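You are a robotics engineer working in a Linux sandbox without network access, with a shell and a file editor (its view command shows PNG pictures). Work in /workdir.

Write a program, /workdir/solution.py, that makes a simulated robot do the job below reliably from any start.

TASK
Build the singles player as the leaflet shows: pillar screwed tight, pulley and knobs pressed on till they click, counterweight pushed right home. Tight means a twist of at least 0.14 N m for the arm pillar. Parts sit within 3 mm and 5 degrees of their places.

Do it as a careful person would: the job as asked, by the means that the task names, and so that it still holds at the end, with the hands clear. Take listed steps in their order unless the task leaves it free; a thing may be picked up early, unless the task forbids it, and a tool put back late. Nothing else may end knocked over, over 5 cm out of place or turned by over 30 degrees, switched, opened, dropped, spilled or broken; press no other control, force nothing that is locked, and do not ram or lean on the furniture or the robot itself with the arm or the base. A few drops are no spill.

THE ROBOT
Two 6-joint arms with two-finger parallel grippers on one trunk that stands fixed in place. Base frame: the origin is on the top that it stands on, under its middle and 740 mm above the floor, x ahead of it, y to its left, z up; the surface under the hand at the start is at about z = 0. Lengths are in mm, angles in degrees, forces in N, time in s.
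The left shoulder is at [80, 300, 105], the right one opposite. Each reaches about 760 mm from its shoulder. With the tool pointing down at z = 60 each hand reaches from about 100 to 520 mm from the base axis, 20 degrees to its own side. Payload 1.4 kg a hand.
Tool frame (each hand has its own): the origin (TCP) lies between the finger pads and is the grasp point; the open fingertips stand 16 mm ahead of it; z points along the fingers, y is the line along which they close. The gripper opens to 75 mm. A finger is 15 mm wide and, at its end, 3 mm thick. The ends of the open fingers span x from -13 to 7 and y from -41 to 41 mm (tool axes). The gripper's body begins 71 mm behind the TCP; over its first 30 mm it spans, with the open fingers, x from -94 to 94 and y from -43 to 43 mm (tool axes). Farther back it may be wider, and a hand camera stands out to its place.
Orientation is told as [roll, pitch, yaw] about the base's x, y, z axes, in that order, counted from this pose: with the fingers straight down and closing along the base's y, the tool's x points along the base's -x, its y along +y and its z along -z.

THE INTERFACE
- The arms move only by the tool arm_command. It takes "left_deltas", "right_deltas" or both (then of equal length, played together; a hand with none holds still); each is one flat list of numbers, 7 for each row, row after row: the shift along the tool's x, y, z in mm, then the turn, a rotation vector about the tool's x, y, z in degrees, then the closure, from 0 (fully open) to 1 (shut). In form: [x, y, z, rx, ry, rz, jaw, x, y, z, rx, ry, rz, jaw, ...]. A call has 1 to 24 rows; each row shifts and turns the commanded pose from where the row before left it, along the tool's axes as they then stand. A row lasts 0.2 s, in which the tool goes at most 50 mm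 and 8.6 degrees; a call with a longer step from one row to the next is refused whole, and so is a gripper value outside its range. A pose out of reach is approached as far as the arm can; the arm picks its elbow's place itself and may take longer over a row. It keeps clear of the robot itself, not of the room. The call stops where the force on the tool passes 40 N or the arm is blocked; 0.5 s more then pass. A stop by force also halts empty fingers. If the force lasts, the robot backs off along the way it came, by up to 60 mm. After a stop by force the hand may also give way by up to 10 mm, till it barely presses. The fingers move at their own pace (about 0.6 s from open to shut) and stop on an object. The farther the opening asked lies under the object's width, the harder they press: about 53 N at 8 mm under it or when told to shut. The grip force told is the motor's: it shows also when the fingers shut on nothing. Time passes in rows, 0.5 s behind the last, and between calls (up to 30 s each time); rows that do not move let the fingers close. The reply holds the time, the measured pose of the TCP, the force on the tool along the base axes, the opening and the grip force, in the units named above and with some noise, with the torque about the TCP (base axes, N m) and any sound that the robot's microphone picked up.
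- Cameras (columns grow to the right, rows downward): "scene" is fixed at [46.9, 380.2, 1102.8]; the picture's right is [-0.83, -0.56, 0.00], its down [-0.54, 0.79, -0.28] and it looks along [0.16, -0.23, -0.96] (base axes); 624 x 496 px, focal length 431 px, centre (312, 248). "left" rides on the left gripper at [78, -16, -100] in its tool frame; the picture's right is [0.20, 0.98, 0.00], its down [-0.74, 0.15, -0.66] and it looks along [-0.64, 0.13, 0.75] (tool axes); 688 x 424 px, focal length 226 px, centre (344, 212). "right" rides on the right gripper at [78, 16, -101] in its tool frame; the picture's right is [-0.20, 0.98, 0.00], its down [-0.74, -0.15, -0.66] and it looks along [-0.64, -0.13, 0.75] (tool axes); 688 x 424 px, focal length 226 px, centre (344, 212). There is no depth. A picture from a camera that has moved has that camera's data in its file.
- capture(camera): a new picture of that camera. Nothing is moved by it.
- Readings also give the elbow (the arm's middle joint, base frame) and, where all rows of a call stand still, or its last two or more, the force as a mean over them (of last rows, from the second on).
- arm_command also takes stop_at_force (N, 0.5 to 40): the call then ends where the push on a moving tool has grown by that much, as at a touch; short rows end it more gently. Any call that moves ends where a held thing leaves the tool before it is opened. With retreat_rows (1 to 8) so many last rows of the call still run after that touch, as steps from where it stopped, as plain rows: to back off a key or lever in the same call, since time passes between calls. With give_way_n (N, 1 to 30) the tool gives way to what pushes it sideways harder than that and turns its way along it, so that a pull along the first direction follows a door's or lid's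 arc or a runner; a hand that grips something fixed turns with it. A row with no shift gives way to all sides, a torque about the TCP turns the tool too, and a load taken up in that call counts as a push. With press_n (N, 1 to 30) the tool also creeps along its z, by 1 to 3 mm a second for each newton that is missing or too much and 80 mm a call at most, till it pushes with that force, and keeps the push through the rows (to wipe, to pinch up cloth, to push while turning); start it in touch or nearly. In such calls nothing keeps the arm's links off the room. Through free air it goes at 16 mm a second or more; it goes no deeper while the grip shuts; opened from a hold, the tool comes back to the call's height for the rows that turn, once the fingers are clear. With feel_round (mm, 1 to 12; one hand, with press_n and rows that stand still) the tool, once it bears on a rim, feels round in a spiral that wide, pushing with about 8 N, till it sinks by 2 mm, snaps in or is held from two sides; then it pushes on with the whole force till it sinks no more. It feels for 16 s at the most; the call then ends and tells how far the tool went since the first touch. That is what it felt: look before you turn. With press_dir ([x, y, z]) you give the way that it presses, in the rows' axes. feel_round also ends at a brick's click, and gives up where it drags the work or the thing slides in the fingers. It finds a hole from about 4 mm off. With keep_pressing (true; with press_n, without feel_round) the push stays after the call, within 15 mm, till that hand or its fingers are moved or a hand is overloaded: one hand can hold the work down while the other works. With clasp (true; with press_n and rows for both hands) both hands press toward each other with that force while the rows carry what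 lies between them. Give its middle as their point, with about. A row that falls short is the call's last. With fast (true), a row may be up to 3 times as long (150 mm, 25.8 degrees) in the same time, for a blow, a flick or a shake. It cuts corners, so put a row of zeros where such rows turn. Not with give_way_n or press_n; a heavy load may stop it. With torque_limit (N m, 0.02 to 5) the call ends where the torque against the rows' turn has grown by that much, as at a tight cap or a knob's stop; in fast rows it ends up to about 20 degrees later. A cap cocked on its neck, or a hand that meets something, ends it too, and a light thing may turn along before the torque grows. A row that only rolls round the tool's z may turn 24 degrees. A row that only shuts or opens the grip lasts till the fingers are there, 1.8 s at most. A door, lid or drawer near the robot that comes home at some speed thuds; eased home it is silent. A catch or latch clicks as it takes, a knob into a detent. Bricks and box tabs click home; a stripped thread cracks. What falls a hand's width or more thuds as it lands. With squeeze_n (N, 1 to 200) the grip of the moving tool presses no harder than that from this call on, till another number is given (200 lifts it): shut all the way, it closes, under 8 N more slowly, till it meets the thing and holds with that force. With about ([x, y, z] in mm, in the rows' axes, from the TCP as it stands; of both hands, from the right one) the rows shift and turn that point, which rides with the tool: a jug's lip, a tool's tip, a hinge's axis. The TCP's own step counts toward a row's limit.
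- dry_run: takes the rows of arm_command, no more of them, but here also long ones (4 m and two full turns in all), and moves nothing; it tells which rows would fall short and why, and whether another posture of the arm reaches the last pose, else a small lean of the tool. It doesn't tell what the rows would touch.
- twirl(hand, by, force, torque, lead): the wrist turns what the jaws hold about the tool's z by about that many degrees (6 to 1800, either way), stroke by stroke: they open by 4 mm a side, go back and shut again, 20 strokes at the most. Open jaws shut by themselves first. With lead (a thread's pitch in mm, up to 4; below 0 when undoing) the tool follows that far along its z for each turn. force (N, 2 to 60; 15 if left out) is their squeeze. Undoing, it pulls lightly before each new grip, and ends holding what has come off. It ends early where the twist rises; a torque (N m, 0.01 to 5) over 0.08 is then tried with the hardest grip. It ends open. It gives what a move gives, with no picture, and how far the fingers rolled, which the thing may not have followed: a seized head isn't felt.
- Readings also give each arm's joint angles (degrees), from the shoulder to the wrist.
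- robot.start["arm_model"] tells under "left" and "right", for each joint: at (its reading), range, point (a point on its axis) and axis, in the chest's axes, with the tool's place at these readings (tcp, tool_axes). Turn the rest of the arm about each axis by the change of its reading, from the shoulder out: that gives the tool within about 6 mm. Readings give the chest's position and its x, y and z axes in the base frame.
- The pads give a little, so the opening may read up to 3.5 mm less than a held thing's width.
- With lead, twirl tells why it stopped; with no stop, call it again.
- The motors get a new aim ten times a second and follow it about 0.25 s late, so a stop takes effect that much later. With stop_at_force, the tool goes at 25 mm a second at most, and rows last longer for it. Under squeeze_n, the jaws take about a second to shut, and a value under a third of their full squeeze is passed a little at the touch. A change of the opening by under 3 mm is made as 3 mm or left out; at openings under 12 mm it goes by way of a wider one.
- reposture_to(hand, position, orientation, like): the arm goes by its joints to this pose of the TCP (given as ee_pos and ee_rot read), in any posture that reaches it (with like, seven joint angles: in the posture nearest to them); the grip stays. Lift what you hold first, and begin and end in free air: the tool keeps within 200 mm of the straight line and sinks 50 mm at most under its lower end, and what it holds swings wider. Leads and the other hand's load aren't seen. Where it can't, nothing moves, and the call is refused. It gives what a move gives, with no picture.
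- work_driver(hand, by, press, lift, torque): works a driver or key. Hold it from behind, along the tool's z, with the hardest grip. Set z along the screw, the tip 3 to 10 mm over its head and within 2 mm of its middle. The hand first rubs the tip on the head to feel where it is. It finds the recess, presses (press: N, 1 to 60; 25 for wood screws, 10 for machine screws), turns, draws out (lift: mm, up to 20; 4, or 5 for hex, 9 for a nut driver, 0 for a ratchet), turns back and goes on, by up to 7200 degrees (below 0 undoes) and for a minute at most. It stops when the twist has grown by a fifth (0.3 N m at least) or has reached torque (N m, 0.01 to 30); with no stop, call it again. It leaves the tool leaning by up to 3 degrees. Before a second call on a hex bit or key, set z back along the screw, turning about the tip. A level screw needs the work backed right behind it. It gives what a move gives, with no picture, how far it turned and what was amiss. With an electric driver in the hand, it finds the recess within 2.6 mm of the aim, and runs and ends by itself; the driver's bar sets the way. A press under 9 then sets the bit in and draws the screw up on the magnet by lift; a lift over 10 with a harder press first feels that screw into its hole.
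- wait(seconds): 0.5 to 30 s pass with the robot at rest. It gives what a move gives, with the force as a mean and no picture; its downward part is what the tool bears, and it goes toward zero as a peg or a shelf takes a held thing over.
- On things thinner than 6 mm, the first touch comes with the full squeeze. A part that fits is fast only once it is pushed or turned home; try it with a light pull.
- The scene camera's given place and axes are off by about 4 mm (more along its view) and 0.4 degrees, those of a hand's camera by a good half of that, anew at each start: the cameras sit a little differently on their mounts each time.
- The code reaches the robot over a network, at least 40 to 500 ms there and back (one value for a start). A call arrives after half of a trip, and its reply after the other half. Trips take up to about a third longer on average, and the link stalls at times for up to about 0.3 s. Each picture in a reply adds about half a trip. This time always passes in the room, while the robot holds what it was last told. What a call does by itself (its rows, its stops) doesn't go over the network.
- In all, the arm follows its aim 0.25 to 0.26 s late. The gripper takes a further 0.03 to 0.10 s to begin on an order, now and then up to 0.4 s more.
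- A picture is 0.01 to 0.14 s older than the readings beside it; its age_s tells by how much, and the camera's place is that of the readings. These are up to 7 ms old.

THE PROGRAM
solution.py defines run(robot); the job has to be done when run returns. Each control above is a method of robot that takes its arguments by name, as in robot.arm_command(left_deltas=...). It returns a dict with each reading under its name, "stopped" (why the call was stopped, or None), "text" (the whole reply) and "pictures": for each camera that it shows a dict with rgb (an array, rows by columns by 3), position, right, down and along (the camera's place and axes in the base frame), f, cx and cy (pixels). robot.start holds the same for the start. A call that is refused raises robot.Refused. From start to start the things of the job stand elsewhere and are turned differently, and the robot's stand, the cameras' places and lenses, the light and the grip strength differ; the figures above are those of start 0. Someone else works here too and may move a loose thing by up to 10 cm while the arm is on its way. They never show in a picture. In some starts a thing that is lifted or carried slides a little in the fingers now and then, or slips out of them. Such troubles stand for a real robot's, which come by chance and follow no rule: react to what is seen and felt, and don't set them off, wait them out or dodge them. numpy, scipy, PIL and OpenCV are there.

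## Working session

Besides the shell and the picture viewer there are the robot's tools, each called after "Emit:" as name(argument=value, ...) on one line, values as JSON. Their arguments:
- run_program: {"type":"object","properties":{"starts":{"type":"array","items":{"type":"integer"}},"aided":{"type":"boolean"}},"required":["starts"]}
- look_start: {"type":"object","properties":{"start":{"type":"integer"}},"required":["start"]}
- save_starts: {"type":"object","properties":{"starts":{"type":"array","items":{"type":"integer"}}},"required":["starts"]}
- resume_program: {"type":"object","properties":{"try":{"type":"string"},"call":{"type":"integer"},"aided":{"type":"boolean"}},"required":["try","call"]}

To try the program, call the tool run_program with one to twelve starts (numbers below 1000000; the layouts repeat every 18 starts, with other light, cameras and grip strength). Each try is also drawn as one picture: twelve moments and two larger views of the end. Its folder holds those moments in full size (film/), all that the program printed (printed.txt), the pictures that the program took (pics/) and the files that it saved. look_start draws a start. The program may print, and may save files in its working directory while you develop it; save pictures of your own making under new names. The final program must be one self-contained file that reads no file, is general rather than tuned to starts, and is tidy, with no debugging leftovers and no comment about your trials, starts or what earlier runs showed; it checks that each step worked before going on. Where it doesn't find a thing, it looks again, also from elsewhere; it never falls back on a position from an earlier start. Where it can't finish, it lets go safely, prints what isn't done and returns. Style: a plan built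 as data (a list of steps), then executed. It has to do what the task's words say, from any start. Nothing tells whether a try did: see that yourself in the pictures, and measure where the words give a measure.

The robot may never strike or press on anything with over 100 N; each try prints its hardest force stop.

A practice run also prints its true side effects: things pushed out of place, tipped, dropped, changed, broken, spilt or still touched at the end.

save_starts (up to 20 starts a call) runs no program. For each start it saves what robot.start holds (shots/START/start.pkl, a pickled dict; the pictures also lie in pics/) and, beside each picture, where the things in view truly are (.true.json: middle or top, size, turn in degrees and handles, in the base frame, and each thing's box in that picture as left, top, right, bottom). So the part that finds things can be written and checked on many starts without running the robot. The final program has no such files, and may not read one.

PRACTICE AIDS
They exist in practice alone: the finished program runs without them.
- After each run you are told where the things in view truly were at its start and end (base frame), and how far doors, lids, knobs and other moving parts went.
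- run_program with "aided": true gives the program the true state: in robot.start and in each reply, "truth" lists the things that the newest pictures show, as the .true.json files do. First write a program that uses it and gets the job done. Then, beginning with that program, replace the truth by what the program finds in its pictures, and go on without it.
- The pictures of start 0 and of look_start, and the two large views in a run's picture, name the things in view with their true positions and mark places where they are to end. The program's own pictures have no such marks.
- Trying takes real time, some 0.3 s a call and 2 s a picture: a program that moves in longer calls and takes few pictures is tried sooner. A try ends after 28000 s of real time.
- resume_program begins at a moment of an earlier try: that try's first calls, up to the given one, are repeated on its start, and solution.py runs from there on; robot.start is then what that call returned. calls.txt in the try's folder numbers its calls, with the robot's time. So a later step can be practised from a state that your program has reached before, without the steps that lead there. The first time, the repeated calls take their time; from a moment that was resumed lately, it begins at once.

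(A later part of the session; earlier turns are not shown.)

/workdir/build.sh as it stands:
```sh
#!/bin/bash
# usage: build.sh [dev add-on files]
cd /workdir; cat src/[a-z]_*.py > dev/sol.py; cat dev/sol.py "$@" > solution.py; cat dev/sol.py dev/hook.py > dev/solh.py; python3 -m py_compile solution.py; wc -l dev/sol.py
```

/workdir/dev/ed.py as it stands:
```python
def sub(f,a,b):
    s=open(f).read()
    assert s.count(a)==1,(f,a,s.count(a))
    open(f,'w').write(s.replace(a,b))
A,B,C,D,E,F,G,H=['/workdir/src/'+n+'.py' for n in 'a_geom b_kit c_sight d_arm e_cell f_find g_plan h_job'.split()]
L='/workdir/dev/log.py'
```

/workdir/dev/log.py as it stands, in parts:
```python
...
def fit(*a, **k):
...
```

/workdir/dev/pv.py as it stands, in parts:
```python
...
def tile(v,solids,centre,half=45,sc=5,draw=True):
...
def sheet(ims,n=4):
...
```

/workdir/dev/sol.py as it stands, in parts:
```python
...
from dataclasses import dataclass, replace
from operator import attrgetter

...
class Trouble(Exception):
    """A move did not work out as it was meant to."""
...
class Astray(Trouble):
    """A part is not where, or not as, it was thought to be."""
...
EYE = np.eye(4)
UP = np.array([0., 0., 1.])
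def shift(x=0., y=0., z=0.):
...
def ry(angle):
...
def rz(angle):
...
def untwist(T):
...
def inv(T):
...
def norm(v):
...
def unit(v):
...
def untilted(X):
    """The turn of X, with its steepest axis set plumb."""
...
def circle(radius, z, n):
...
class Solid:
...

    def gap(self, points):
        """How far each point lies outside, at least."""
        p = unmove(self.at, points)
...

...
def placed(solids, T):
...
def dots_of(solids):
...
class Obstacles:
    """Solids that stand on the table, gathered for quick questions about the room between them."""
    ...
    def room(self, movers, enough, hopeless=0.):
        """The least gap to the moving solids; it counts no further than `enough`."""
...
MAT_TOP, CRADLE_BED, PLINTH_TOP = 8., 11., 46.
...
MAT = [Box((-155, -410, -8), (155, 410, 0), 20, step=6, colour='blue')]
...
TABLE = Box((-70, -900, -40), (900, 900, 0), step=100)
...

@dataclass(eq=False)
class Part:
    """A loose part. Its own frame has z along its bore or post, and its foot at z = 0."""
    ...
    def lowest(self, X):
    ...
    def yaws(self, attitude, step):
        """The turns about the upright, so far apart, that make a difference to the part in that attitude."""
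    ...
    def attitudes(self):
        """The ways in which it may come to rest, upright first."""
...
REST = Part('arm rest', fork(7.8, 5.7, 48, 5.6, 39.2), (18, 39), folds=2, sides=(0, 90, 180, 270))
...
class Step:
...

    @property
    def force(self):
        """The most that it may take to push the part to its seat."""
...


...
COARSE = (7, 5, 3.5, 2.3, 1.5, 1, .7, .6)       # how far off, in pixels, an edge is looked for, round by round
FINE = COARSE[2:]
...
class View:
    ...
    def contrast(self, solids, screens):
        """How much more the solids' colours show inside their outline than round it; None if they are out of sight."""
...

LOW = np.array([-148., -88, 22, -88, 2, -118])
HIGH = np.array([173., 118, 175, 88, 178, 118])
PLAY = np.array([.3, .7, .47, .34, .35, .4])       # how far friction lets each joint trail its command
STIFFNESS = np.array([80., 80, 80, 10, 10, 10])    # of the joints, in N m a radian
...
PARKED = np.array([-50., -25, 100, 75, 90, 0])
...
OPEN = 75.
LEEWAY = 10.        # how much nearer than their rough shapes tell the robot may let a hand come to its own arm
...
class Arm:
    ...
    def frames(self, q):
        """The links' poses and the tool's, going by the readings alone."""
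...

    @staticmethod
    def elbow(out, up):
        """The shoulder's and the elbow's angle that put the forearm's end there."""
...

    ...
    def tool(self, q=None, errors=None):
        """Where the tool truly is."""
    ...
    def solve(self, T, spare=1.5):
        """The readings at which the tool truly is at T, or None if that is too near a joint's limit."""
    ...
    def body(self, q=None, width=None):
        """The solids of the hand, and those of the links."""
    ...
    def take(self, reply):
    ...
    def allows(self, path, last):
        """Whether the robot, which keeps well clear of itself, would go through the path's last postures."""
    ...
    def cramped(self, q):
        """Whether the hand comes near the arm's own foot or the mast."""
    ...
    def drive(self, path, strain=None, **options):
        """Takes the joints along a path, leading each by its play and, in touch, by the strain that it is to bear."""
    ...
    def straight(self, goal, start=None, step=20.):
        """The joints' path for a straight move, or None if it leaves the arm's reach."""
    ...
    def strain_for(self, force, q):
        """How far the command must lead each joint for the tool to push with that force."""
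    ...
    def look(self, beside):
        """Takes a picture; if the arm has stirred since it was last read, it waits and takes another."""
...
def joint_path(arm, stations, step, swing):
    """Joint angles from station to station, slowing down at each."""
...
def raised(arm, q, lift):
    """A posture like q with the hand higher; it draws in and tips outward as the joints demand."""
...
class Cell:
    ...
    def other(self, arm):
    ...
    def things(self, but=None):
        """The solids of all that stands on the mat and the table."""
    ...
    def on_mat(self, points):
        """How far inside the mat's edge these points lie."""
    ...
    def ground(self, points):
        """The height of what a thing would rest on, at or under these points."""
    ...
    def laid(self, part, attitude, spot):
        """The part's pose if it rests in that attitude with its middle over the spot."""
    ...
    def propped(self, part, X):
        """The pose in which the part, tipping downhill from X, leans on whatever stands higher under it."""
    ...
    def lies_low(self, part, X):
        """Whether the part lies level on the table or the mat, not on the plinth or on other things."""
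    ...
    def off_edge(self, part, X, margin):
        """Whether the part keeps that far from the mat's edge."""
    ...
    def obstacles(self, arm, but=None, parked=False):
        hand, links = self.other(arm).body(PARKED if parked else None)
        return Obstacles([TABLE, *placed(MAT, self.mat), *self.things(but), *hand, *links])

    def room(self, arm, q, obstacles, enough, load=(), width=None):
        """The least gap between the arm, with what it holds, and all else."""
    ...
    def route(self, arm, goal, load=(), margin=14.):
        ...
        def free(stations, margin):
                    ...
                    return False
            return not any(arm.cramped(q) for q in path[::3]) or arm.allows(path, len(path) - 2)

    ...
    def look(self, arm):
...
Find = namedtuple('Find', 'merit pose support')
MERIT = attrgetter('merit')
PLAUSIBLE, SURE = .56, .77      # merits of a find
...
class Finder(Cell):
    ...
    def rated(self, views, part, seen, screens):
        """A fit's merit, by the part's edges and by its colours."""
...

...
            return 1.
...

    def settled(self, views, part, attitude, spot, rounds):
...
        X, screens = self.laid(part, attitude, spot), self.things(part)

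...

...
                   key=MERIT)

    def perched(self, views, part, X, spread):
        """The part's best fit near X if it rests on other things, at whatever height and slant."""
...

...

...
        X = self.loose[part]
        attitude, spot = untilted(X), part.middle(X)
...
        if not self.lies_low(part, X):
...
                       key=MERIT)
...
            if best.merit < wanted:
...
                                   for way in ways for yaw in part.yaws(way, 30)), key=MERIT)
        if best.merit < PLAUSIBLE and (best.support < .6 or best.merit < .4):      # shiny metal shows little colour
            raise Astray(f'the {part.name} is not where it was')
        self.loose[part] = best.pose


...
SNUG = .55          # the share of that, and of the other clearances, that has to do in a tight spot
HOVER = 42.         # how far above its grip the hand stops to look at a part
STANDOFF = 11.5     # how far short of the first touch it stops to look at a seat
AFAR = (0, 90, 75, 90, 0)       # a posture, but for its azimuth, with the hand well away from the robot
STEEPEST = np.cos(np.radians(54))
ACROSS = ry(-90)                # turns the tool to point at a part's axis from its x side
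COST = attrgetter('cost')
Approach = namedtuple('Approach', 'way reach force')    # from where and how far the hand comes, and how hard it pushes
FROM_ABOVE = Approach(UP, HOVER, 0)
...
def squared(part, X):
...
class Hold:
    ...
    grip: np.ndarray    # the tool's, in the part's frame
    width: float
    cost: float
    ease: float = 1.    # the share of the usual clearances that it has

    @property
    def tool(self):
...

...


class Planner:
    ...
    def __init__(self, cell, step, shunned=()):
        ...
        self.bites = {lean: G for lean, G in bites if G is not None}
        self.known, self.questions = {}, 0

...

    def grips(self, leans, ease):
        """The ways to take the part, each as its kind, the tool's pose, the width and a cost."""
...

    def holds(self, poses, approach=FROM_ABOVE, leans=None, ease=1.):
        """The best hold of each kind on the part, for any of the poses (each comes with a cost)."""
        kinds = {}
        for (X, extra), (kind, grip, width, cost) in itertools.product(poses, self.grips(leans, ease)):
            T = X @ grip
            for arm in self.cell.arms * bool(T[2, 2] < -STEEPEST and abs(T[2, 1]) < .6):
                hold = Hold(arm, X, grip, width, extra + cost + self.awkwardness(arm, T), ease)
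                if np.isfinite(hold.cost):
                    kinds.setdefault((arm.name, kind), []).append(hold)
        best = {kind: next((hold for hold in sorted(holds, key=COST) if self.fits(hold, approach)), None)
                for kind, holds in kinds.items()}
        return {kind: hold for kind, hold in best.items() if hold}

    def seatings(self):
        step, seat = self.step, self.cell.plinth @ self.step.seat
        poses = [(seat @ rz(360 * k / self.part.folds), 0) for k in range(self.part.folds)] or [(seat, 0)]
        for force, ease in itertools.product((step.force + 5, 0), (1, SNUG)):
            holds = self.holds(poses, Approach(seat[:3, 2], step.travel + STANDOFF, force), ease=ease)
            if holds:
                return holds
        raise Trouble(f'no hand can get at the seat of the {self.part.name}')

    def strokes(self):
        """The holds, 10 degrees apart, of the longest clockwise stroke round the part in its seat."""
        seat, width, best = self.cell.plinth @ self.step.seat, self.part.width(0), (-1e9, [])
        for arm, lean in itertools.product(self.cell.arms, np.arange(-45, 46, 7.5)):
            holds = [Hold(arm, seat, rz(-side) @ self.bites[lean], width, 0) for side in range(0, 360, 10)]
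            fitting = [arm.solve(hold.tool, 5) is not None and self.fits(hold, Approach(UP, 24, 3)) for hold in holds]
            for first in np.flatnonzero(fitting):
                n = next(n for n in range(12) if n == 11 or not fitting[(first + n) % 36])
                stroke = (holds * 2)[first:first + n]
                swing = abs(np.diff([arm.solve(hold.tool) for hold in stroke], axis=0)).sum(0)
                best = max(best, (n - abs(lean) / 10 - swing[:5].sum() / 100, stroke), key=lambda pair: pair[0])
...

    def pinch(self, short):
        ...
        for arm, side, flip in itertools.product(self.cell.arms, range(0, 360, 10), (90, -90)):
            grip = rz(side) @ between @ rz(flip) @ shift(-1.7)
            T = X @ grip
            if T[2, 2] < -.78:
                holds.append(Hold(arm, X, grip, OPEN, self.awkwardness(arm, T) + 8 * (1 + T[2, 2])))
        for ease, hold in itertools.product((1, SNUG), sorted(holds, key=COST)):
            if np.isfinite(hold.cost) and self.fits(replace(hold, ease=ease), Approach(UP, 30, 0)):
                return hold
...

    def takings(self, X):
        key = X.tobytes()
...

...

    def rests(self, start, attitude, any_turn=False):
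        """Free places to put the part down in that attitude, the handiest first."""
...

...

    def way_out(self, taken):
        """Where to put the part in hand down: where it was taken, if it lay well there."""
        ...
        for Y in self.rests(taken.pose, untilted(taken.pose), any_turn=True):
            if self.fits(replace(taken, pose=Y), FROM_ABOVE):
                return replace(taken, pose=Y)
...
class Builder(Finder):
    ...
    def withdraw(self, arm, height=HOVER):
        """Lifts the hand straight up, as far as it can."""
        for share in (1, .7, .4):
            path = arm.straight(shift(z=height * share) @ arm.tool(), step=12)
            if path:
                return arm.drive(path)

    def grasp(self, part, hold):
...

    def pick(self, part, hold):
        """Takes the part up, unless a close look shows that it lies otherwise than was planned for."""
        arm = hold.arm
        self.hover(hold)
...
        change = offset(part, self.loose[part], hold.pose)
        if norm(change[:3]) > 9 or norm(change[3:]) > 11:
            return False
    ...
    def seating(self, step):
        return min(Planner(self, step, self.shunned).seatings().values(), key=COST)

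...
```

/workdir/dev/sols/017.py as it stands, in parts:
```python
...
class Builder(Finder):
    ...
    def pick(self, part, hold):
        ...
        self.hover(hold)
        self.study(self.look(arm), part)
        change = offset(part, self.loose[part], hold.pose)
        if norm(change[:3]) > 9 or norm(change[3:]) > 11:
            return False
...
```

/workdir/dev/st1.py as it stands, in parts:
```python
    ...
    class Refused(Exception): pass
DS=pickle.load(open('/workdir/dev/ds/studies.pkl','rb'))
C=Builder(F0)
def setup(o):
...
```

```bash
cd /workdir/dev; export OMP_NUM_THREADS=1 OPENBLAS_NUM_THREADS=1; sed -i "s/    elif part is PILLAR: yaw=.*/    elif part is PILLAR: yaw=0/" st1.py; cat > /tmp/e2.py <<'EOF'
import sys; sys.path.insert(0,'/workdir/dev')
from ed import *
s=open(F).read()
a=s.index('    @staticmethod\n    def vacant');b=s.index('    def perched')
s=s[:a]+'''    def unlikeliness(self, part, X):
        """What speaks against a pose: that the part is in something, reaches into the mat or overhangs it too far."""
        dots, middle = dots_of(placed(part.solids, X)), part.middle(X)
        if min(solid.gap(middle) for solid in self.things(part)) < -3:
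            return 1.
        low = dots[dots[:, 2] < MAT_TOP - 2]
        amiss = self.on_mat(low).max() if len(low) else -self.on_mat(middle)
        return .04 * np.clip(amiss - 1, 0, 5) + .03 * (X[2, 2] < .5)

    def settled(self, views, part, attitude, spot, rounds):
        """The part's best fit near the spot: lying flat, on either side of an edge, or leaning off it."""
        X, screens = self.laid(part, attitude, spot), self.things(part)

        def tried(start, spread, handicap=0.):
            seen = fit(views, part.solids, start, spread, None, rounds, screens, .02)
            Y = shift(z=part.lowest(start) - part.lowest(seen.pose)) @ seen.pose
            return Find(self.rated(views, part, seen, screens) - self.unlikeliness(part, Y) - handicap, Y, seen.support)

        floors = np.unique(self.ground(circle(7, 0, 6) + part.middle(X)))
        flat = max((tried(shift(z=floor - part.lowest(X)) @ X, (6, 6, .5, .05, .05, 10)) for floor in floors), key=MERIT)
        leaning = [self.propped(part, Y) for Y in (X, flat.pose)]
        return max([flat, *(tried(Y, (6, 6, 2.5, 6, 6, 10), .03) for Y in leaning if norm(Y[2, :3] - X[2, :3]) > .02)],
                   key=MERIT)

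'''+s[b:]
a=s.index('    def study')
s=s[:a]+'''    def study(self, views, part):
        """Corrects a loose part's pose by close pictures; the worse it fits, the more widely it is tried."""
        X = self.loose[part]
        attitude, spot = untilted(X), part.middle(X)
        best = self.settled(views, part, attitude, spot, COARSE)
        if not self.lies_low(part, X):
            best = max(best, self.perched(views, part, X, (5, 5, 2.5, 3, 3, 5)), key=MERIT)
        if best.merit < SURE:
            best = max(best, *(self.settled(views, part, attitude, spot + way, FINE[1:]) for way in circle(3.5, 0, 6)),
                       key=MERIT)
        for ways, wanted in (([attitude], 1 if part is REST else SURE - .04), (part.attitudes(), SURE - .08)):
            if best.merit < wanted:
                best = max(best, *(self.settled(views, part, rz(yaw) @ way, spot, COARSE)
                                   for way in ways for yaw in part.yaws(way, 30)), key=MERIT)
        if best.merit < PLAUSIBLE and (best.support < .6 or best.merit < .4):      # shiny metal shows little colour
            raise Astray(f'the {part.name} is not where it was')
        self.loose[part] = best.pose
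'''
open(F,'w').write(s)
sub(H,'''        self.study(self.look(arm), part)
        change''','''        self.study([self.look(arm)], part)
        change''')
sub(H,'''        self.study(self.look(arm), part)

''','''        self.study([self.look(arm)], part)

''')
EOF
python3 /tmp/e2.py; cd ..; ./build.sh dev/hook.py dev/log.py; cd dev; python3 st1.py 0 2 > /tmp/a.txt & python3 st1.py 1 2 > /tmp/b.txt; wait; sort /tmp/a.txt /tmp/b.txt
```

```text
2132 dev/sol.py
02363 177 platter hub 0 ASTRAY
02363 192 platter hub 0 ASTRAY
02375 84 brass bearing 22 [-1.  1. -3. -7.  0.]
02474 883 counterweight 90 [-0. -3. -4. -4. -2.]
02485 486 arm rest 0 [  7. -10.   0.   0.   2.]
02493 86 brass bearing 22 [ -1.   0.  -3. -11.   0.]
bad 2 of 224 29
bad 4 of 224 25
```

```bash
cd /workdir/dev; export OMP_NUM_THREADS=1 OPENBLAS_NUM_THREADS=1; grep -n "hub" ../runs/023_start63/log.txt | cut -c1-160 | head -12; cat > st2.py <<'EOF'
from st1 import *
ims=[];ims2=[]
for key in sys.argv[1:]:
    o=next(o for o in DS if o['run'][:3]+o['run'][9:]+':'+str(o['n'])==key)
    c,v,part=setup(o);X=c.loose[part]
    f=c.settled([v],part,untilted(X),part.middle(X),COARSE);print(key,f.merit,f.support,part.middle(X),part.middle(f.pose),o['t']['centre'],v.contrast(placed(part.solids,f.pose),c.things(part)),c.unlikeliness(part,f.pose))
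    ims+=[tile(v,placed(part.solids,X),part.middle(X),75,2)];ims2+=[tile(v,placed(part.solids,f.pose),part.middle(X),75,2)]
sheet(ims+ims2,len(ims))
EOF
python3 st2.py 02363:177 02363:192 02474:883 02493:86
```

```text
3:[82 t236] find platter hub 32 0.68 [255. 327.  13.] 0  TRUE [255.0, 328.0, 18.0] yaw -90.0 tilt 0
38:[174 t399] plan platter hub left final cost [0. 0.] q [ -5. -12. 137.  46.  91. -12.] [37. 19. 92. 59. 92.  0.]
39:[177 t405] study hub merit [0. 0.] change [0. 0. 0. 0. 0. 0.] at [255. 327.  13.] 0  TRUE [272.0, 252.0, 18.0] yaw -88.0 tilt 0
40:[177 t405] TROUBLE platter hub the platter hub is not where it was
41:[189 t432] find platter hub 4 0.64 [272. 251.  13.] 0  TRUE [272.0, 252.0, 18.0] yaw -88.0 tilt 0
42:[189 t432] plan platter hub left final cost [0. 0.] q [ 16.  -7. 133.  45.  92.  -7.] [37. 19. 92. 59. 92.  0.]
43:[192 t443] study hub merit [0.7  0.59] change [0.2 1.3 0.  0.  0.  0. ] at [272. 253.  13.] 0  TRUE [272.0, 252.0, 18.0] yaw -88.0 tilt 0
55:[221 t480] check hub merit [0.68 0.61] [-0.3 -0.2  0.3 -0.1  0.   0. ] fast False  TRUE rel[ 0.1 -0.1  0. ] yaw -103.0 tilt 0 plinth [340.0, 60.0] -90.0
02363:177 0.002029344575928302 0.003122068578351234 [255.25 327.31  13.  ] [257.3  325.37  13.  ] [272.0, 252.0, 18.0] 0.0 0.0
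02363:192 0.004117536297352064 0.006334671226695483 [255.25 327.31  13.  ] [255.68 328.17  13.  ] [272.0, 252.0, 18.0] 0.0 0.0
02474:883 0.7180989787057097 0.7147956036719078 [ 304.63 -466.17   23.29] [ 305.56 -465.22   22.6 ] [305.0, -465.0, 23.0] 0.81040204 0.03
02493:86 0.8000901885679582 0.8930171197328771 [140.04 357.47   9.7 ] [139.43 356.23   5.  ] [141.0, 356.0, 10.0] 1.0 0.13037093329794744
```

View /workdir/dev/v.png

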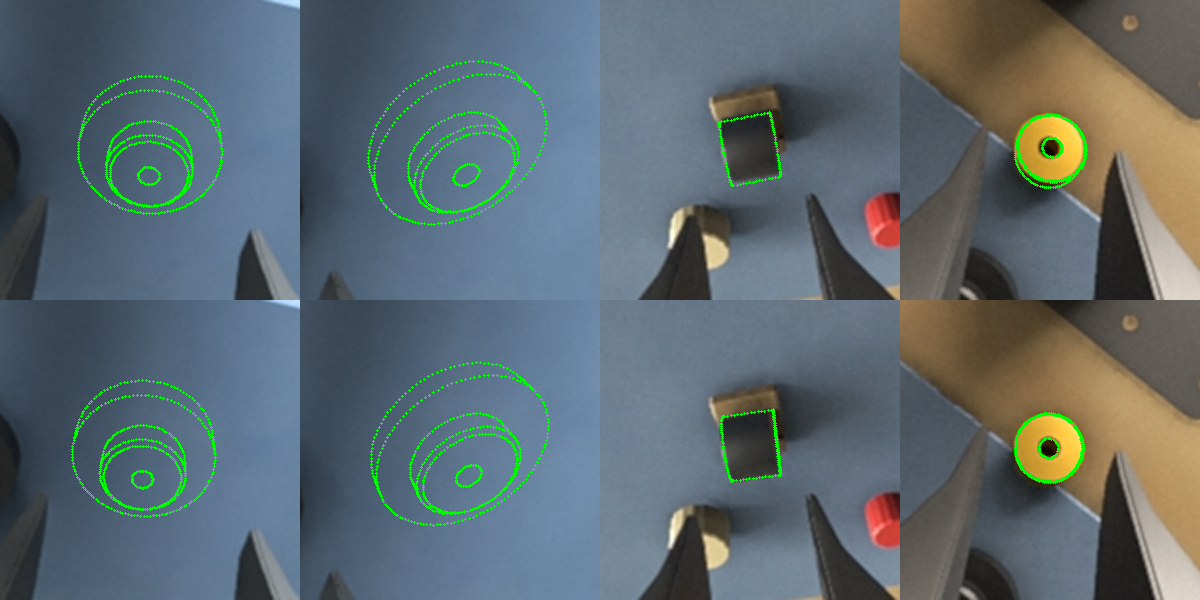

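```bash
cd /workdir/dev; export OMP_NUM_THREADS=1 OPENBLAS_NUM_THREADS=1; cat > oa.py <<'EOF'
from why import *
import glob
for f in sorted(glob.glob('/workdir/runs/02[1234]_start*')):
    run=f.split('/')[-1]
    if 'other arm' not in open(f+'/log.txt').read() and 'start78' not in run: continue
    c,d=cell(run);k=0
    for i,(n,kw,r,p) in enumerate(d['log']):
        if 't' in r and 'left_ee_pos' in r:
            for a in c.arms: a.take(r)
        if n=='arm_command' and 'other arm' in r['text'] and k<3:
            k+=1;a=c.arms['right_deltas' in kw];h,l=a.body();h2,l2=c.other(a).body()
            G=np.array([[Obstacles([y]).room([x],400,-99) for y in l2] for x in h+l])
            print(run,i+1,a.name,a.q,c.other(a).q,'\n',G.round(0).T)
# closest approaches that were allowed
best=[]
for f in sorted(glob.glob('/workdir/runs/02[34]_start*')):
    run=f.split('/')[-1];c,d=cell(run)
    for i,(n,kw,r,p) in enumerate(d['log']):
        if n=='arm_command' and 'other arm' not in r['text'] and 'start78' not in run:
            for a in c.arms: a.take(r)
            a=c.arms['right_deltas' in kw]
            if a.frames(a.q)[3][1,3]*a.side<0:
                h,l=a.body();h2,l2=c.other(a).body();best.append((round(Obstacles(l2+h2).room(h+l,200)),run,i+1,a.q))
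for b in sorted(best,key=lambda b:b[0])[:40:4]: print(b)
EOF
timeout 550 python3 oa.py
```

```text
Traceback (most recent call last):
  File "/workdir/dev/oa.py", line 5, in <module>
    if 'other arm' not in open(f+'/log.txt').read() and 'start78' not in run: continue
                          ~~~~^^^^^^^^^^^^^^
FileNotFoundError: [Errno 2] No such file or directory: '/workdir/runs/021_start3/log.txt'
```

```bash
cd /workdir/dev; export OMP_NUM_THREADS=1 OPENBLAS_NUM_THREADS=1; sed -i 's/02\[1234\]_start/02[234]_start/' oa.py; timeout 570 python3 oa.py
```

```text
024_start78 384 right [ 89.56  32.08  66.52  84.96 112.56 -43.21] [-50.46 -25.92  99.91  74.91  90.32  -0.14] 
 [[116. 116.  99. 104. 189. 400. 342. 150.  71.]
 [ 76.  76.  68.  48. 114. 337. 192.  32.  15.]
 [118. 125.  86.  45. 115. 328. 181.  33.  13.]
 [277. 229. 205. 182. 194. 400. 325. 163. 180.]]
024_start78 386 right [ 89.53  31.92  66.07  84.81 112.52 -43.19] [-50.46 -25.92  99.91  74.91  90.32  -0.14] 
 [[118. 118.  98. 104. 189. 400. 342. 152.  75.]
 [ 79.  79.  68.  49. 116. 337. 192.  32.  15.]
 [118. 124.  83.  47. 113. 328. 182.  33.  13.]
 [275. 228. 204. 181. 190. 400. 325. 166. 178.]]
024_start78 388 right [ 89.5   32.05  65.88  84.89 112.52 -43.12] [-50.46 -25.92  99.91  74.91  90.32  -0.14] 
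 [[118. 118.  98. 104. 189. 400. 342. 152.  75.]
 [ 78.  78.  68.  49. 116. 337. 192.  32.  14.]
 [118. 124.  83.  46. 113. 328. 181.  33.  13.]
 [274. 228. 203. 180. 190. 400. 325. 165. 178.]]
(11, '023_start62', 105, array([83.29, 33.09, 81.49, 59.26, 86.99, -7.27]))
(12, '023_start62', 108, array([82.95, 32.65, 76.86, 65.12, 87.15, -7.72]))
(14, '024_start89', 315, array([85.42, 31.01, 78.36, 69.81, 96.93, 56.04]))
(19, '023_start60', 866, array([ 89.23,  26.56,  85.16,  69.  ,  91.32, -61.27]))
(20, '024_start82', 351, array([ 90.14,  33.97,  91.12,  51.08, 140.99, -89.73]))
(21, '024_start82', 352, array([ 90.29,  34.01,  91.27,  50.65, 140.96, -90.2 ]))
(22, '024_start82', 348, array([ 90.42,  33.97,  91.11,  51.46, 141.47, -89.63]))
(23, '024_start82', 358, array([ 90.32,  34.16,  91.86,  49.86, 141.41, -89.82]))
(24, '024_start82', 360, array([ 90.13,  34.98,  91.92,  49.71, 141.33, -89.94]))
(25, '024_start82', 362, array([ 90.34,  35.11,  93.37,  47.5 , 142.68, -90.01]))
```

```bash
cd /workdir; grep -m1 -B6 -A8 "TROUBLE platter hub" runs/024_start76/log.txt | cut -c1-240; grep -m1 -B3 -A6 "TROUBLE spoked" runs/024_start87/log.txt | cut -c1-240;  grep -m1 -B9 -A3 "TROUBLE motor" runs/024_start93/log.txt | cut -c1-200
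```

```text
[139 t284]   seat sup [0.81] [ 0.9  0.4  0.5  0.1  0.1 -0.1]
[139 t284] check bearing merit [0.8  0.79] [-0.1 -0.2  0.4  1.  -0.2  0. ] fast False  TRUE rel[ 0.4 -0.1  0. ] yaw -167.0 tilt 1 plinth [369.0, 141.0] -84.0
== checkpoint 139: built 1
[191 t284] plan platter hub left final cost [0.1 0. ] q [-35. -34. 151.  60.  84. -82.] [22. 15. 98. 58. 90. -4.]
[194 t293] study hub merit [0.81 0.73] change [1.4 0.6 0.  0.  0.  0. ] at [150. 387.   5.] 0  TRUE [148.0, 386.0, 10.0] yaw 161.0 tilt 0
   [195] arm_command : left hand out of reach, approached as far as the arm can: row 2 (row 2: the arm would meet the robot's body; short by 12.0 mm and 0.0 degrees)
[196 t295] TROUBLE platter hub the left arm was stopped
[269 t298] plan platter hub left final cost [0.2 0.2] q [-24. -17. 146.  56.  96. -41.] [ 11.  16. 100.  65.  83.  75.]
[272 t304] study hub merit [0.83 0.76] change [-1.   0.7  0.   0.   0.   0. ] at [149. 388.   5.] 0  TRUE [148.0, 386.0, 10.0] yaw 161.0 tilt 0
[275 t309] grasp left lean 8 width -1.5 miss [-0.6 -0.4 -0.8 -0.2  0.4  0.2]
[277 t310]   held sup 0.73 457 slid [-0.6  0.4 -0.7  0.   0.   0. ] 
[280 t316]   held sup 0.75 457 slid [-0.6  0.4 -0.7  0.   0.   0. ]  TRUE rel[-0.7 -1.  45. ] yaw -118.0 tilt 1
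[280 t316]   seat sup [0.84] [ 1.5 -0.7 -0.3 -0.1 -0.3 -0.3]
    [285] creep 41.0 True short 41.0 lateral [0.5 0.7 0.1] rot [-0.1  0.1 -0.2]
[286 t321]   held sup 0.73 457 slid [-0.6  0.4 -0.7  0.   0.   0. ]  TRUE rel[ 0.2 -2.1 40. ] yaw -118.0 tilt 1
[298 t468] grasp left lean 15 width -0.2 miss [-1.  -0.2 -0.7  0.2  0.   0. ]
[300 t469]   held sup 0.68 857 slid [-0.2  0.6 -0.7 -0.1 -0.1 -0.1] 
   [301] arm_command : stopped in row 7 (left hand): the held thing left the tool; the commanded pose is now the measured one | STOPPED stopped in row 7 (left hand): the held thing left the tool; the commanded pose is now the 
[301 t472] TROUBLE spoked platter the left arm was stopped on its way
[309 t486] find spoked platter 3 0.86 [468. 492.  13.] 0  TRUE [469.0, 491.0, 13.0] yaw 144.0 tilt 0
[309 t486] plan spoked platter left final cost [0. 0.] q [-27.  43.  67.  60.  92.  25.] [ 29.  10. 102.  59.  91.  28.]
[311 t490] study platter merit [0.82 0.75] change [1.2 0.9 0.  0.  0.  0.2] at [468. 494.  13.] 0  TRUE [469.0, 491.0, 13.0] yaw 144.0 tilt 0
[315 t496] grasp left lean 8 width -0.4 miss [ 0.1  0.1  0.   0.2 -0.2  0. ]
[317 t497]   held sup 0.67 832 slid [-0.3  0.5 -0.7 -0.1  0.  -0.1] 
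[319 t503]   held sup 0.72 819 slid [-0.3  0.1 -0.7 -0.3 -0.1  0. ]  TRUE rel[-2.9 -3.1 18. ] yaw 91.0 tilt 1
[202 t446]   seat sup [0.58] [-1.3 -1.1  0.4  0.  -0.1 -0.1]
    [209] creep 8.0 True short 7.8 lateral [ 0.1 -0.4  0.2] rot [0.7 0.3 0.1]
    [211] push 4 short 5.0 miss [ 4.   0.5 -2.3  0.2  0.1  0.2] f [-1.8, 0.7, 6.6]
[211 t458] enter 5.0 of 10.5
    [219] push 30 short -3.1 miss [-8.6 -1.5  3.   1.4 -3.4  1.6] f [6.0, -2.8, 34.5]
[223 t474]   seat sup [0.6] [-1.  -1.6  0.7 -0.1  0.   0. ]
[223 t474] check pulley merit [0.81 0.77] [ 0.4 -0.4  4.4 -1.  -0.5  0. ] fast False  TRUE rel[ 0.8 -0.4  2. ] yaw -105.0 tilt 0 plinth [277.0, 135.0] 167.0
[225 t480]   seat sup [0.4  0.2  0.29 0.32 0.4  0.28 0.2 ] GONE
[225 t480] check pulley merit 0.0 GONE fast False  TRUE rel[ 0.8 -0.4  2. ] yaw -105.0 tilt 0 plinth [277.0, 135.0] 167.0
[225 t480] TROUBLE motor pulley the plinth is not where it was
[246 t545]   seat sup [0.43 0.2  0.46 0.46 0.43 0.43 0.24] [ 0.7  0.5 -0.4  0.1  0.  -0.2]
[246 t545] check pulley merit [0.83 0.77] [ 0.  -0.3  2.   0.   0.3  0. ] fast False  TRUE rel[ 0.8 -0.4  2. ] yaw -105.0 tilt 0 plinth [277.0, 135.0] 167.0
[248 t548]   seat sup [0.41 0.25 0.46 0.37 0.41 0.41 0.23] [ 0.  -1.2 -0.3  0.1 -0.1  0.1]
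```

```bash
cd /workdir; cat > /tmp/e3.py <<'EOF'
import sys; sys.path.insert(0,'/workdir/dev')
from ed import *
# other arm grown, routes always asked, elbow limit
sub(A,'''    def gap(self, points):
        """How far each point lies outside, at least."""''','''    def grown(self, by):
        other = copy.copy(self)
        other.planes, other.radius = self.planes - (0, 0, 0, by), self.radius + by
        return other

    def gap(self, points):
        """How far each point lies outside, at least."""''')
sub(E,'''        hand, links = self.other(arm).body(PARKED if parked else None)
        return Obstacles([TABLE, *placed(MAT, self.mat), *self.things(but), *hand, *links])''','''        other = [solid.grown(15) for solid in sum(self.other(arm).body(PARKED if parked else None), [])]
        return Obstacles([TABLE, *placed(MAT, self.mat), *self.things(but), *other])''')
sub(E,"return not any(arm.cramped(q) for q in path[::3]) or arm.allows(path, len(path) - 2)","return arm.allows(path, len(path) - 2)")
sub(D,"LOW = np.array([-148., -88, 22, -88, 2, -118])","LOW = np.array([-148., -88, 27, -88, 2, -118])")
sub(D,"PLAY = np.array","STRETCHED = 38.     # with the elbow straighter than this, the hand is hard to place\nPLAY = np.array")
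# planner
s=open(G).read()
s=s.replace('''@dataclass
class Hold:''','''@dataclass(eq=False)
class Hold:''').replace('''    width: float
    cost: float
    ease: float = 1.    # the share of the usual clearances that it has
''','''    width: float
    approach: Approach = FROM_ABOVE
    ease: float = 1.    # the share of the usual clearances that it has
    cost: float = 0.
''').replace('''    @property
    def opening(self):''','''    def before(self, share=1.):
        """The tool's pose on its approach, at that share of the way back."""
        return shift(*self.approach.way * self.approach.reach * share) @ self.tool

    @property
    def opening(self):''')
a=s.index('        self.known, self.questions = {}, 0');b=s.index('    def grips')
s=s[:a]+'''        self.fits, self.known, self.questions = cache(self.fits), {}, 0

    def fits(self, hold):
        """Whether the hand is clear there and on its approach."""
        arm, own, others = hold.arm, Obstacles(placed(self.part.solids, hold.pose)), self.obstacles[hold.arm]
        postures = []
        for share in (0, 1, .5):
            q = arm.solve(hold.before(share), 1.5 if share else 2.5)
            if q is None or q[2] < STRETCHED * hold.ease:
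                return False
            hand, links = arm.body(q, hold.opening)
            for obstacles, movers, gap in ((others, hand[:2], 1), (own, hand, 2), (others, hand[2:], 5),
                                           (others, links[1:], 8), (Obstacles(links[:2]), hand, 2 - LEEWAY)):
                gap = min(gap, gap * hold.ease)
                if obstacles.room(movers, gap, gap) < gap:
                    return False
            postures.append(q)
        there, above, between = postures
        last = [above, between, there, there + arm.strain_for(-hold.approach.way * hold.approach.force, there)]
        if (last[-1] < LOW).any() or (last[-1] > HIGH).any():
            return False
        inward = shift(*unit(arm.foot - hold.tool[:2, 3]) * LEEWAY * hold.ease)
        last += [np.clip(arm.solve(inward @ arm.tool(q), -np.inf), LOW + 1, HIGH - 1) for q in (there, above)]
        if not any(arm.cramped(q) for q in last):
            return True
        stations = [arm.q, np.r_[arm.q[0], AFAR], np.r_[above[0], AFAR], raised(arm, above, 60)]
        self.questions += 1
        return self.questions < 250 and arm.allows(
            [*(q for a, b in zip(stations, stations[1:]) for q in np.linspace(a, b, 5)[1:]), *last], len(last))

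    def awkwardness(self, hold):
        """What speaks against a hold: joints near their limits, a lean, an earlier failure there."""
        arm, T, slack = hold.arm, hold.tool, np.inf
        for pose in (T, hold.before()):
            q = arm.solve(pose) if norm(pose[:2, 3] - arm.foot) < 680 else None
            if q is None:
                return np.inf
            slack = np.minimum(slack, np.minimum(q - LOW, HIGH - q))
        failures = sum(norm(untwist(inv(bad) @ shift(z=bad[2, 3] - T[2, 3]) @ T)) < 25 for bad in self.shunned)
        return (1, 1, 3, 1, 1, 1) @ np.exp(-slack / 7) + 2 * abs(T[2, 1]) + 2 * (T[2, 0] + .15) ** 2 + 3 * failures

'''+s[b:]
a=s.index('    def holds(');b=s.index('    def strokes')
s=s[:a]+'''    def holds(self, poses, approach=FROM_ABOVE, leans=None, ease=1.):
        """The holds within reach for any of the poses (each comes with a cost): kind by kind, the cheapest first."""
        kinds = {}
        for (X, extra), (kind, grip, width, cost) in itertools.product(poses, self.grips(leans, ease)):
            T = X @ grip
            for arm in self.cell.arms * bool(T[2, 2] < -STEEPEST and abs(T[2, 1]) < .6):
                hold = Hold(arm, X, grip, width, approach, ease)
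                hold.cost = extra + cost + self.awkwardness(hold)
                if np.isfinite(hold.cost):
                    kinds.setdefault((arm.name, kind), []).append(hold)
        return {kind: sorted(holds, key=COST) for kind, holds in kinds.items()}

    def match(self, *choices):
        """The cheapest holds of one kind that fit, one from each choice; those that don't fit are struck off."""
        while True:
            rows = [[choice.get(kind) for choice in choices] for kind in choices[0]]
            row = min(filter(all, rows), key=lambda row: sum(holds[0].cost for holds in row), default=[])
            misfits = next((holds for holds in row if not self.fits(holds[0])), None)
            if misfits is None:
                return [holds[0] for holds in row]
            del misfits[0]

    def seatings(self):
        step, seat = self.step, self.cell.plinth @ self.step.seat
        poses = [(seat @ rz(360 * k / self.part.folds), 0) for k in range(self.part.folds)] or [(seat, 0)]
        for force, ease in itertools.product((step.force + 5, 0), (1, SNUG)):
            holds = self.holds(poses, Approach(seat[:3, 2], step.travel + STANDOFF, force), ease=ease)
            if self.match(holds):
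                return holds
        raise Trouble(f'no hand can get at the seat of the {self.part.name}')

'''+s[b:]
s=s.replace('''            holds = [Hold(arm, seat, rz(-side) @ self.bites[lean], width, 0) for side in range(0, 360, 10)]
            fitting = [arm.solve(hold.tool, 5) is not None and self.fits(hold, Approach(UP, 24, 3)) for hold in holds]
''','''            holds = [Hold(arm, seat, rz(-side) @ self.bites[lean], width, Approach(UP, 24, 3)) for side in range(0, 360, 10)]
            fitting = [arm.solve(hold.tool, 5) is not None and self.fits(hold) for hold in holds]
''').replace('''            grip = rz(side) @ between @ rz(flip) @ shift(-1.7)
            T = X @ grip
            if T[2, 2] < -.78:
                holds.append(Hold(arm, X, grip, OPEN, self.awkwardness(arm, T) + 8 * (1 + T[2, 2])))
''','''            hold = Hold(arm, X, rz(side) @ between @ rz(flip) @ shift(-1.7), OPEN, Approach(UP, 30, 0))
            if hold.tool[2, 2] < -.78:
                holds.append(replace(hold, cost=self.awkwardness(hold) + 8 * (1 + hold.tool[2, 2])))
''').replace("self.fits(replace(hold, ease=ease), Approach(UP, 30, 0))","self.fits(replace(hold, ease=ease))").replace("self.fits(replace(taken, pose=Y), FROM_ABOVE)","self.fits(replace(taken, pose=Y, approach=FROM_ABOVE))")
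a=s.index('    def takings');b=s.index('    def rests')
s=s[:a]+'''    def takings(self, X, ease=1.):
        key = X.tobytes(), ease
        if key not in self.known:
            self.known[key] = self.holds([(squared(self.part, X), 0)], ease=ease)
        return self.known[key]

    def tippings(self, X):
        """The holds at which a round part is let go a little short of standing upright at X."""
        key = X.tobytes()
        if key not in self.known:
            poses = [(X @ rz(yaw) @ ry(tilt), tilt / 8) for yaw in range(0, 360, 45) for tilt in (8, 16)]
            poses = [(shift(z=self.part.lowest(X) - self.part.lowest(Y)) @ Y, cost) for Y, cost in poses]
            self.known[key] = self.holds(poses if X[2, 2] > .99 and not self.part.folds else [],
                                         leans=[lean for lean in self.bites if 40 < abs(lean) < 70])
        return self.known[key]

'''+s[b:]
a=s.index('    @staticmethod\n    def match');b=s.index('    def way_out')
s=s[:a]+'''    def carry(self, takings, Y):
        return self.match(takings, self.takings(Y)) or self.match(takings, self.tippings(Y))

    def stopover(self, X, takings, seatings):
        """A carry to a place from which one more takes the part to its seat, or else two more."""
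        attitudes = [ACROSS] if self.step.how == 'squeeze' else [EYE]
        if X[2, 2] < .7 and self.step.how != 'squeeze':
            attitudes.append(untilted(squared(self.part, X)) if X[2, 2] > -.7 else ACROSS)
        places, good = [Y for attitude in attitudes for Y in self.rests(X, attitude)], []
        for Y in places:
            if self.match(self.takings(Y), seatings):
                good.append(Y)
                if self.carry(takings, Y):
                    return self.carry(takings, Y)
        for Y in places:
            if self.match(takings, self.takings(Y)) and any(self.carry(self.takings(Y), Z) for Z in good):
                return self.carry(takings, Y)
        return []

    def next_carry(self, X):
        """The holds at which to take the part and to let it go, and whether that is in its seat."""
        seatings = self.seatings()
        for ease in (1, SNUG):
            takings = self.takings(X, ease)
            direct = self.match(takings, seatings)
            carry = direct or self.match(takings) and self.stopover(X, takings, seatings)
            if carry:
                return *carry, bool(direct)
        raise Astray(f'no hand can take the {self.part.name} to its seat')

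'''+s[b:]
open(G,'w').write(s)
sub(A,"from operator import attrgetter","from functools import cache\nfrom operator import attrgetter")
sub(H,'''        return min(Planner(self, step, self.shunned).seatings().values(), key=COST)''','''        planner = Planner(self, step, self.shunned)
        return planner.match(planner.seatings())[0]''')
# withdraw fallback
sub(H,'''        """Lifts the hand straight up, as far as it can."""
        for share in (1, .7, .4):
            path = arm.straight(shift(z=height * share) @ arm.tool(), step=12)
            if path:
                return arm.drive(path)
''','''        """Lifts the hand straight up, as far as it can; at the end of its reach it draws in as it rises."""
        paths = (arm.straight(shift(z=height * share) @ arm.tool(), step=12) for share in (1, .7, .4))
        return arm.drive(next(filter(None, paths), None) or joint_path(arm, [arm.q, raised(arm, arm.q, height)], 12, 3))
''')
# second look
sub(H,'''    def pick(self, part, hold):
        """Takes the part up, unless a close look shows that it lies otherwise than was planned for."""
        arm = hold.arm
        self.hover(hold)
        self.study([self.look(arm)], part)
''','''    def side_views(self, part, hold):
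        """A picture with the hand turned aside, if the part lies where one picture can't tell its height and slant."""
        arm, X = hold.arm, hold.pose
        for angle in () if self.lies_low(part, X) and self.off_edge(part, X, 3) else (50, -50):
            q = arm.solve(shift(z=HOVER + 15) @ hold.tool @ rz(angle))
            if q is not None and self.room(arm, q, self.obstacles(arm, parked=True), 10) >= 10:
                with suppress(Trouble):
                    self.reach(arm, arm.tool(q))
                    return [self.look(arm)]
        return []

    def pick(self, part, hold):
        """Takes the part up, unless a close look shows that it lies otherwise than was planned for."""
        arm, views = hold.arm, self.side_views(part, hold)
        self.hover(hold)
        self.study([*views, self.look(arm)], part)
''')
sub(F,'''                best = max(best, *(self.settled(views, part, rz(yaw) @ way, spot, COARSE)
                                   for way in ways for yaw in part.yaws(way, 30)), key=MERIT)
        if best.merit < PLAUSIBLE and (best.support < .6 or best.merit < .4):      # shiny metal shows little colour
            raise Astray(f'the {part.name} is not where it was')
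        self.loose[part] = best.pose
''','''                rival = max((self.settled(views, part, rz(yaw) @ way, spot, COARSE)
                             for way in ways for yaw in part.yaws(way, 30)), key=MERIT)
                best = rival if rival.merit > best.merit + .02 else best
        screens = self.things(part)
        seen = fit(views[-1:], part.solids, best.pose, (2, 2, .2, .1, .1, 2), None, FINE[1:], screens, .02)
        merit = self.rated(views[-1:], part, seen, screens) - .02
        if merit < PLAUSIBLE and (seen.support < .6 or merit < .4):        # shiny metal shows little colour
            raise Astray(f'the {part.name} is not where it was')
        self.loose[part] = seen.pose
''')
EOF
python3 /tmp/e3.py; ./build.sh dev/hook.py dev/log.py; python3 dev/lint.py dev/sol.py;  export OMP_NUM_THREADS=1 OPENBLAS_NUM_THREADS=1; (timeout 500 python3 dev/s9.py 0 1 2 3 4 5 6 7 8 > /tmp/s9a.txt 2>&1 &) ; timeout 500 python3 dev/s9.py 9 10 11 12 13 14 15 16 17 > /tmp/s9b.txt 2>&1; sleep 20; cat /tmp/s9a.txt /tmp/s9b.txt | cut -c1-330
```

```text
2169 dev/sol.py
undefined set()
unused ['_', 'angle_between']
attributes never set ['LEVELS', 'PITCH']
long lines []
0 beari:L-23/7 hub:L-7/-7 pulle:L-7/-7 wheel:L-15/-15 platt:L-15/-15 adapt:L-15/-15 pilla:R-45/45+l-7x11 rest:R-15/-15 arm:L-23/-23 count:R-23/-22+l-20 knob:R-15/-15 knob:L-38/-38 4
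1 beari:L-7/-7 hub:L-7/-7 pulle:L-7/-7 wheel:L-7/-7 platt:L-15/-15 adapt:L-15/-15 pilla:R-30/-30@157,-15>L-45/45+l0x11 rest:L-45/-45 arm:L-15/-15 count:L-8/-8+l-10 knob:L-23/-23 knob:R-23/-23 8
2 beari:R-15/-15 hub:R-7/-7 pulle:R-15/-15 wheel:R-7/-7 platt:R-23/-23 adapt:R0/0 pilla:R0/0@219,-585>R-45/45+r0x11 rest:R-15/-15 arm:R-15/-15 count:R-15/-15+r0 knob:R-7/-7 knob:R-7/-7 9
3 beari:L25/37@220,570>L-15/-15 hub:L-7/-7 pulle:L-15/-15@160,608>L-38/52 wheel:R-23/-23 platt:L-15/-15 adapt:L-15/-15 pilla:R-30/44@100,0>L-7/-7+l0x11 rest:R-23/-23 arm:L-23/-23 count:R0/0@199,0>R-15/-15+l-10 knob:R-30/-30 knob:R-7/-7@190,0>L-7/-7 12
4 beari:L-7/-7 hub:L-7/-7 pulle:L-7/-7 wheel:L-25/-7 platt:L-15/-15 adapt:L-15/-15 pilla:R-45/45+l-15x11 rest:R-15/-15 arm:L-23/-23 count:R-23/-19+l-30 knob:R-15/-15 knob:R-38/-38 4
5 beari:L-15/-15 hub:R-15/-15 pulle:L-7/-7 wheel:R-15/-15 platt:L-15/-15 adapt:R-15/-15 pilla:R-30/-30@344,-466>R38/-53+r0x11 rest:R-15/-15 arm:R-15/-15 count:R-15/-15+r10 knob:R-7/-7 knob:R-15/-15 8
6 beari:L-15/-15 hub:L-15/-15 pulle:L-7/-7 wheel:L-7/-7 platt:L-15/-15 adapt:R-4/22 pilla:R-30/44@160,-60>L-15/-15+l-7x11 rest:R-30/-30 arm:R-38/-38 count:R-23/-19+l-20 knob:R-15/-15 knob:R-7/-7 6
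7 beari:R-15/-15 hub:L-15/-15 pulle:L-15/-15 wheel:L-16/7 platt:L-15/-15 adapt:R-30/-15 pilla:R-15/-15@347,-467>R38/-53+r0x11 rest:R-15/-15 arm:R-15/-15 count:R-15/-15+r-10 knob:R-7/-7 knob:R-15/-15 8
8 beari:R-15/-15 hub:R-7/-7 pulle:R-15/-15 wheel:R-7/-7 platt:R-38/-38 adapt:R-7/-7 pilla:R-29/44@340,-450>R-7/-7+r0x11 rest:R-23/-23 arm:R-15/-15 count:R7/7+r-10 knob:R-15/-15 knob:R-7/-7 6
9 beari:L-15/-15 hub:L-15/-15 pulle:L-7/-7 wheel:L-7/-7 platt:L-15/-15 adapt:L-22/-7 pilla:R-38/52+r-7x11 rest:R-15/-15 arm:R7/7 count:R-23/-23+r-20 knob:R-7/-7 knob:R-23/-23 4
10 beari:L-7/-7 hub:L-7/-7 pulle: wheel:L-23/-7 platt:L-15/-15 adapt:L-15/-15 pilla:R-38/52+l0x11 rest:R-30/-30 arm:L-30/-30 count:R0/0@229,0>R-15/-15+l-10 knob:L-30/-30 knob:L-38/-38 5
11 beari:R-7/-7 hub:R-15/-15 pulle:R-15/-15 wheel:R-7/-7 platt:R-30/-30 adapt:R-15/-15 pilla:R-15/-15@284,-524>R-38/52+r0x11 rest:R-23/-23 arm:R-23/-23 count:R-8/-8+r-10 knob:R-7/-7 knob:R-15/-15 9
12 beari:L-7/-7 hub:L-7/-7 pulle:L-7/-7 wheel:L-7/-7 platt:L-15/-15 adapt:L-7/-7 pilla:L-29/52@250,-30>L-15/-15+l-7x11 rest:R-15/-15 arm:L-30/-30 count:R-23/-22+l-20 knob:R-15/-15 knob:R-45/-45 6
13 beari:L-7/-7 hub:L-7/-7 pulle:L-7/-7 wheel:L-7/-7 platt:L-15/-15 adapt:L-7/-7 pilla:R-38/36@160,0>L-15/-15+l0x11 rest:R-15/-15@220,0>L-15/-15 arm:L-15/-15 count:L-15/-15+l-10 knob:L-15/-15 knob:R-23/-23 5
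14 beari:L-17/7 hub: pulle:L-15/-15 wheel:L-15/-15 platt:L-15/-15 adapt:L-15/-15 pilla:L-38/52+l0x11 rest:L-45/-45 arm:L-15/-15 count:L-15/-15+l-10 knob:L-15/-15 knob:L-23/-23 5
15 beari:L-7/-7 hub:L-7/-7 pulle:L-7/-7 wheel:L-15/-15 platt:L-15/-15 adapt:L-7/-7 pilla:R-8/-8@156,-14>L-45/45+l-7x11 rest:R-53/-53 arm:L-23/-23 count:L-23/-22+l-20 knob:R-23/-23 knob:R-15/-15 10
16 beari:L-7/-7 hub:L-15/-7 pulle:L-7/-7 wheel:L-7/-7 platt:L-15/-15 adapt:L-15/-15 pilla:L-38/52+l0x11 rest:R-30/-30 arm:L-15/-15 count:L-15/-15+l-10 knob:L-23/-23 knob:L-30/-30 4
17 beari:L-7/-7 hub:L-7/-7 pulle:L-7/-7 wheel:L0/0 platt:L-7/-7 adapt:L-15/-15 pilla:R-45/45+l0x11 rest:R-15/-15 arm:R-15/-15 count:R-23/-23+l-20 knob:R-15/-15 knob:R-30/-30 5
```

```bash
cd /workdir; ls; ls dev; wc -l src/*.py; cat build.sh
```

```text
__pycache__
build.sh
dev
pics
runs
shots
solution.py
src
start0
ba.py
cal_014_start1.pkl
cal_014_start2.pkl
ch.py
ci.py
cj.py
ck.py
cl.py
crop.py
d1.py
d2.py
d3.py
d4.py
d5.py
d6.py
d7.py
d8.py
d9.py
dc.py
dc2.py
dc3.py
dc4.py
de.py
de2.py
de3.py
de4.py
de5.py
de6.py
de7.py
dims.py
dl.py
dm.py
dn.py
dq.py
drop.py
ds
ds.py
dt.py
dt.sh
dt2.py
dt3.py
du.py
dv.py
dw.py
dx.py
e1.py
ed.py
el.py
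h_job_old.py
hook.py
jl.py
k1.py
k2.py
k3.py
kin.py
kv.py
kw.py
kx.py
lg.py
lib0.py
lib1.py
lint.py
log.py
oa.py
opt.py
pl.py
prep
prof.py
pu.py
pv.py
pz.py
r1.py
r2.py
r3.py
r4.py
r5.py
rect.py
rp.py
s1.py
s10.py
s2.py
s3.py
s4.py
s5.py
s6.py
s7.py
s8.py
s9.py
scenes0.png
scenes1.png
scenes2.png
sheet.py
sol.py
solh.py
sols
st.py
st0.py
st1.py
st2.py
survey.py
sw.py
t1.py
t10.py
t11.py
t2.py
t3.py
t4.py
t5.py
t6.py
t7.py
t8.py
t9.py
tr.py
v.png
v2.png
v74.py
v85.py
v85b.py
v85c.py
vis1.py
w3.py
why.py
why2.py
x1.py
x2.py
x3.py
x4.py
x5.pkl
x5.py
x6.pkl
x6.py
x7.pkl
x8.pkl
   281 src/a_geom.py
   141 src/b_kit.py
   204 src/c_sight.py
   310 src/d_arm.py
   300 src/e_cell.py
   249 src/f_find.py
   246 src/g_plan.py
   438 src/h_job.py
  2169 total
#!/bin/bash
# usage: build.sh [dev add-on files]
cd /workdir; cat src/[a-z]_*.py > dev/sol.py; cat dev/sol.py "$@" > solution.py; cat dev/sol.py dev/hook.py > dev/solh.py; python3 -m py_compile solution.py; wc -l dev/sol.py
```

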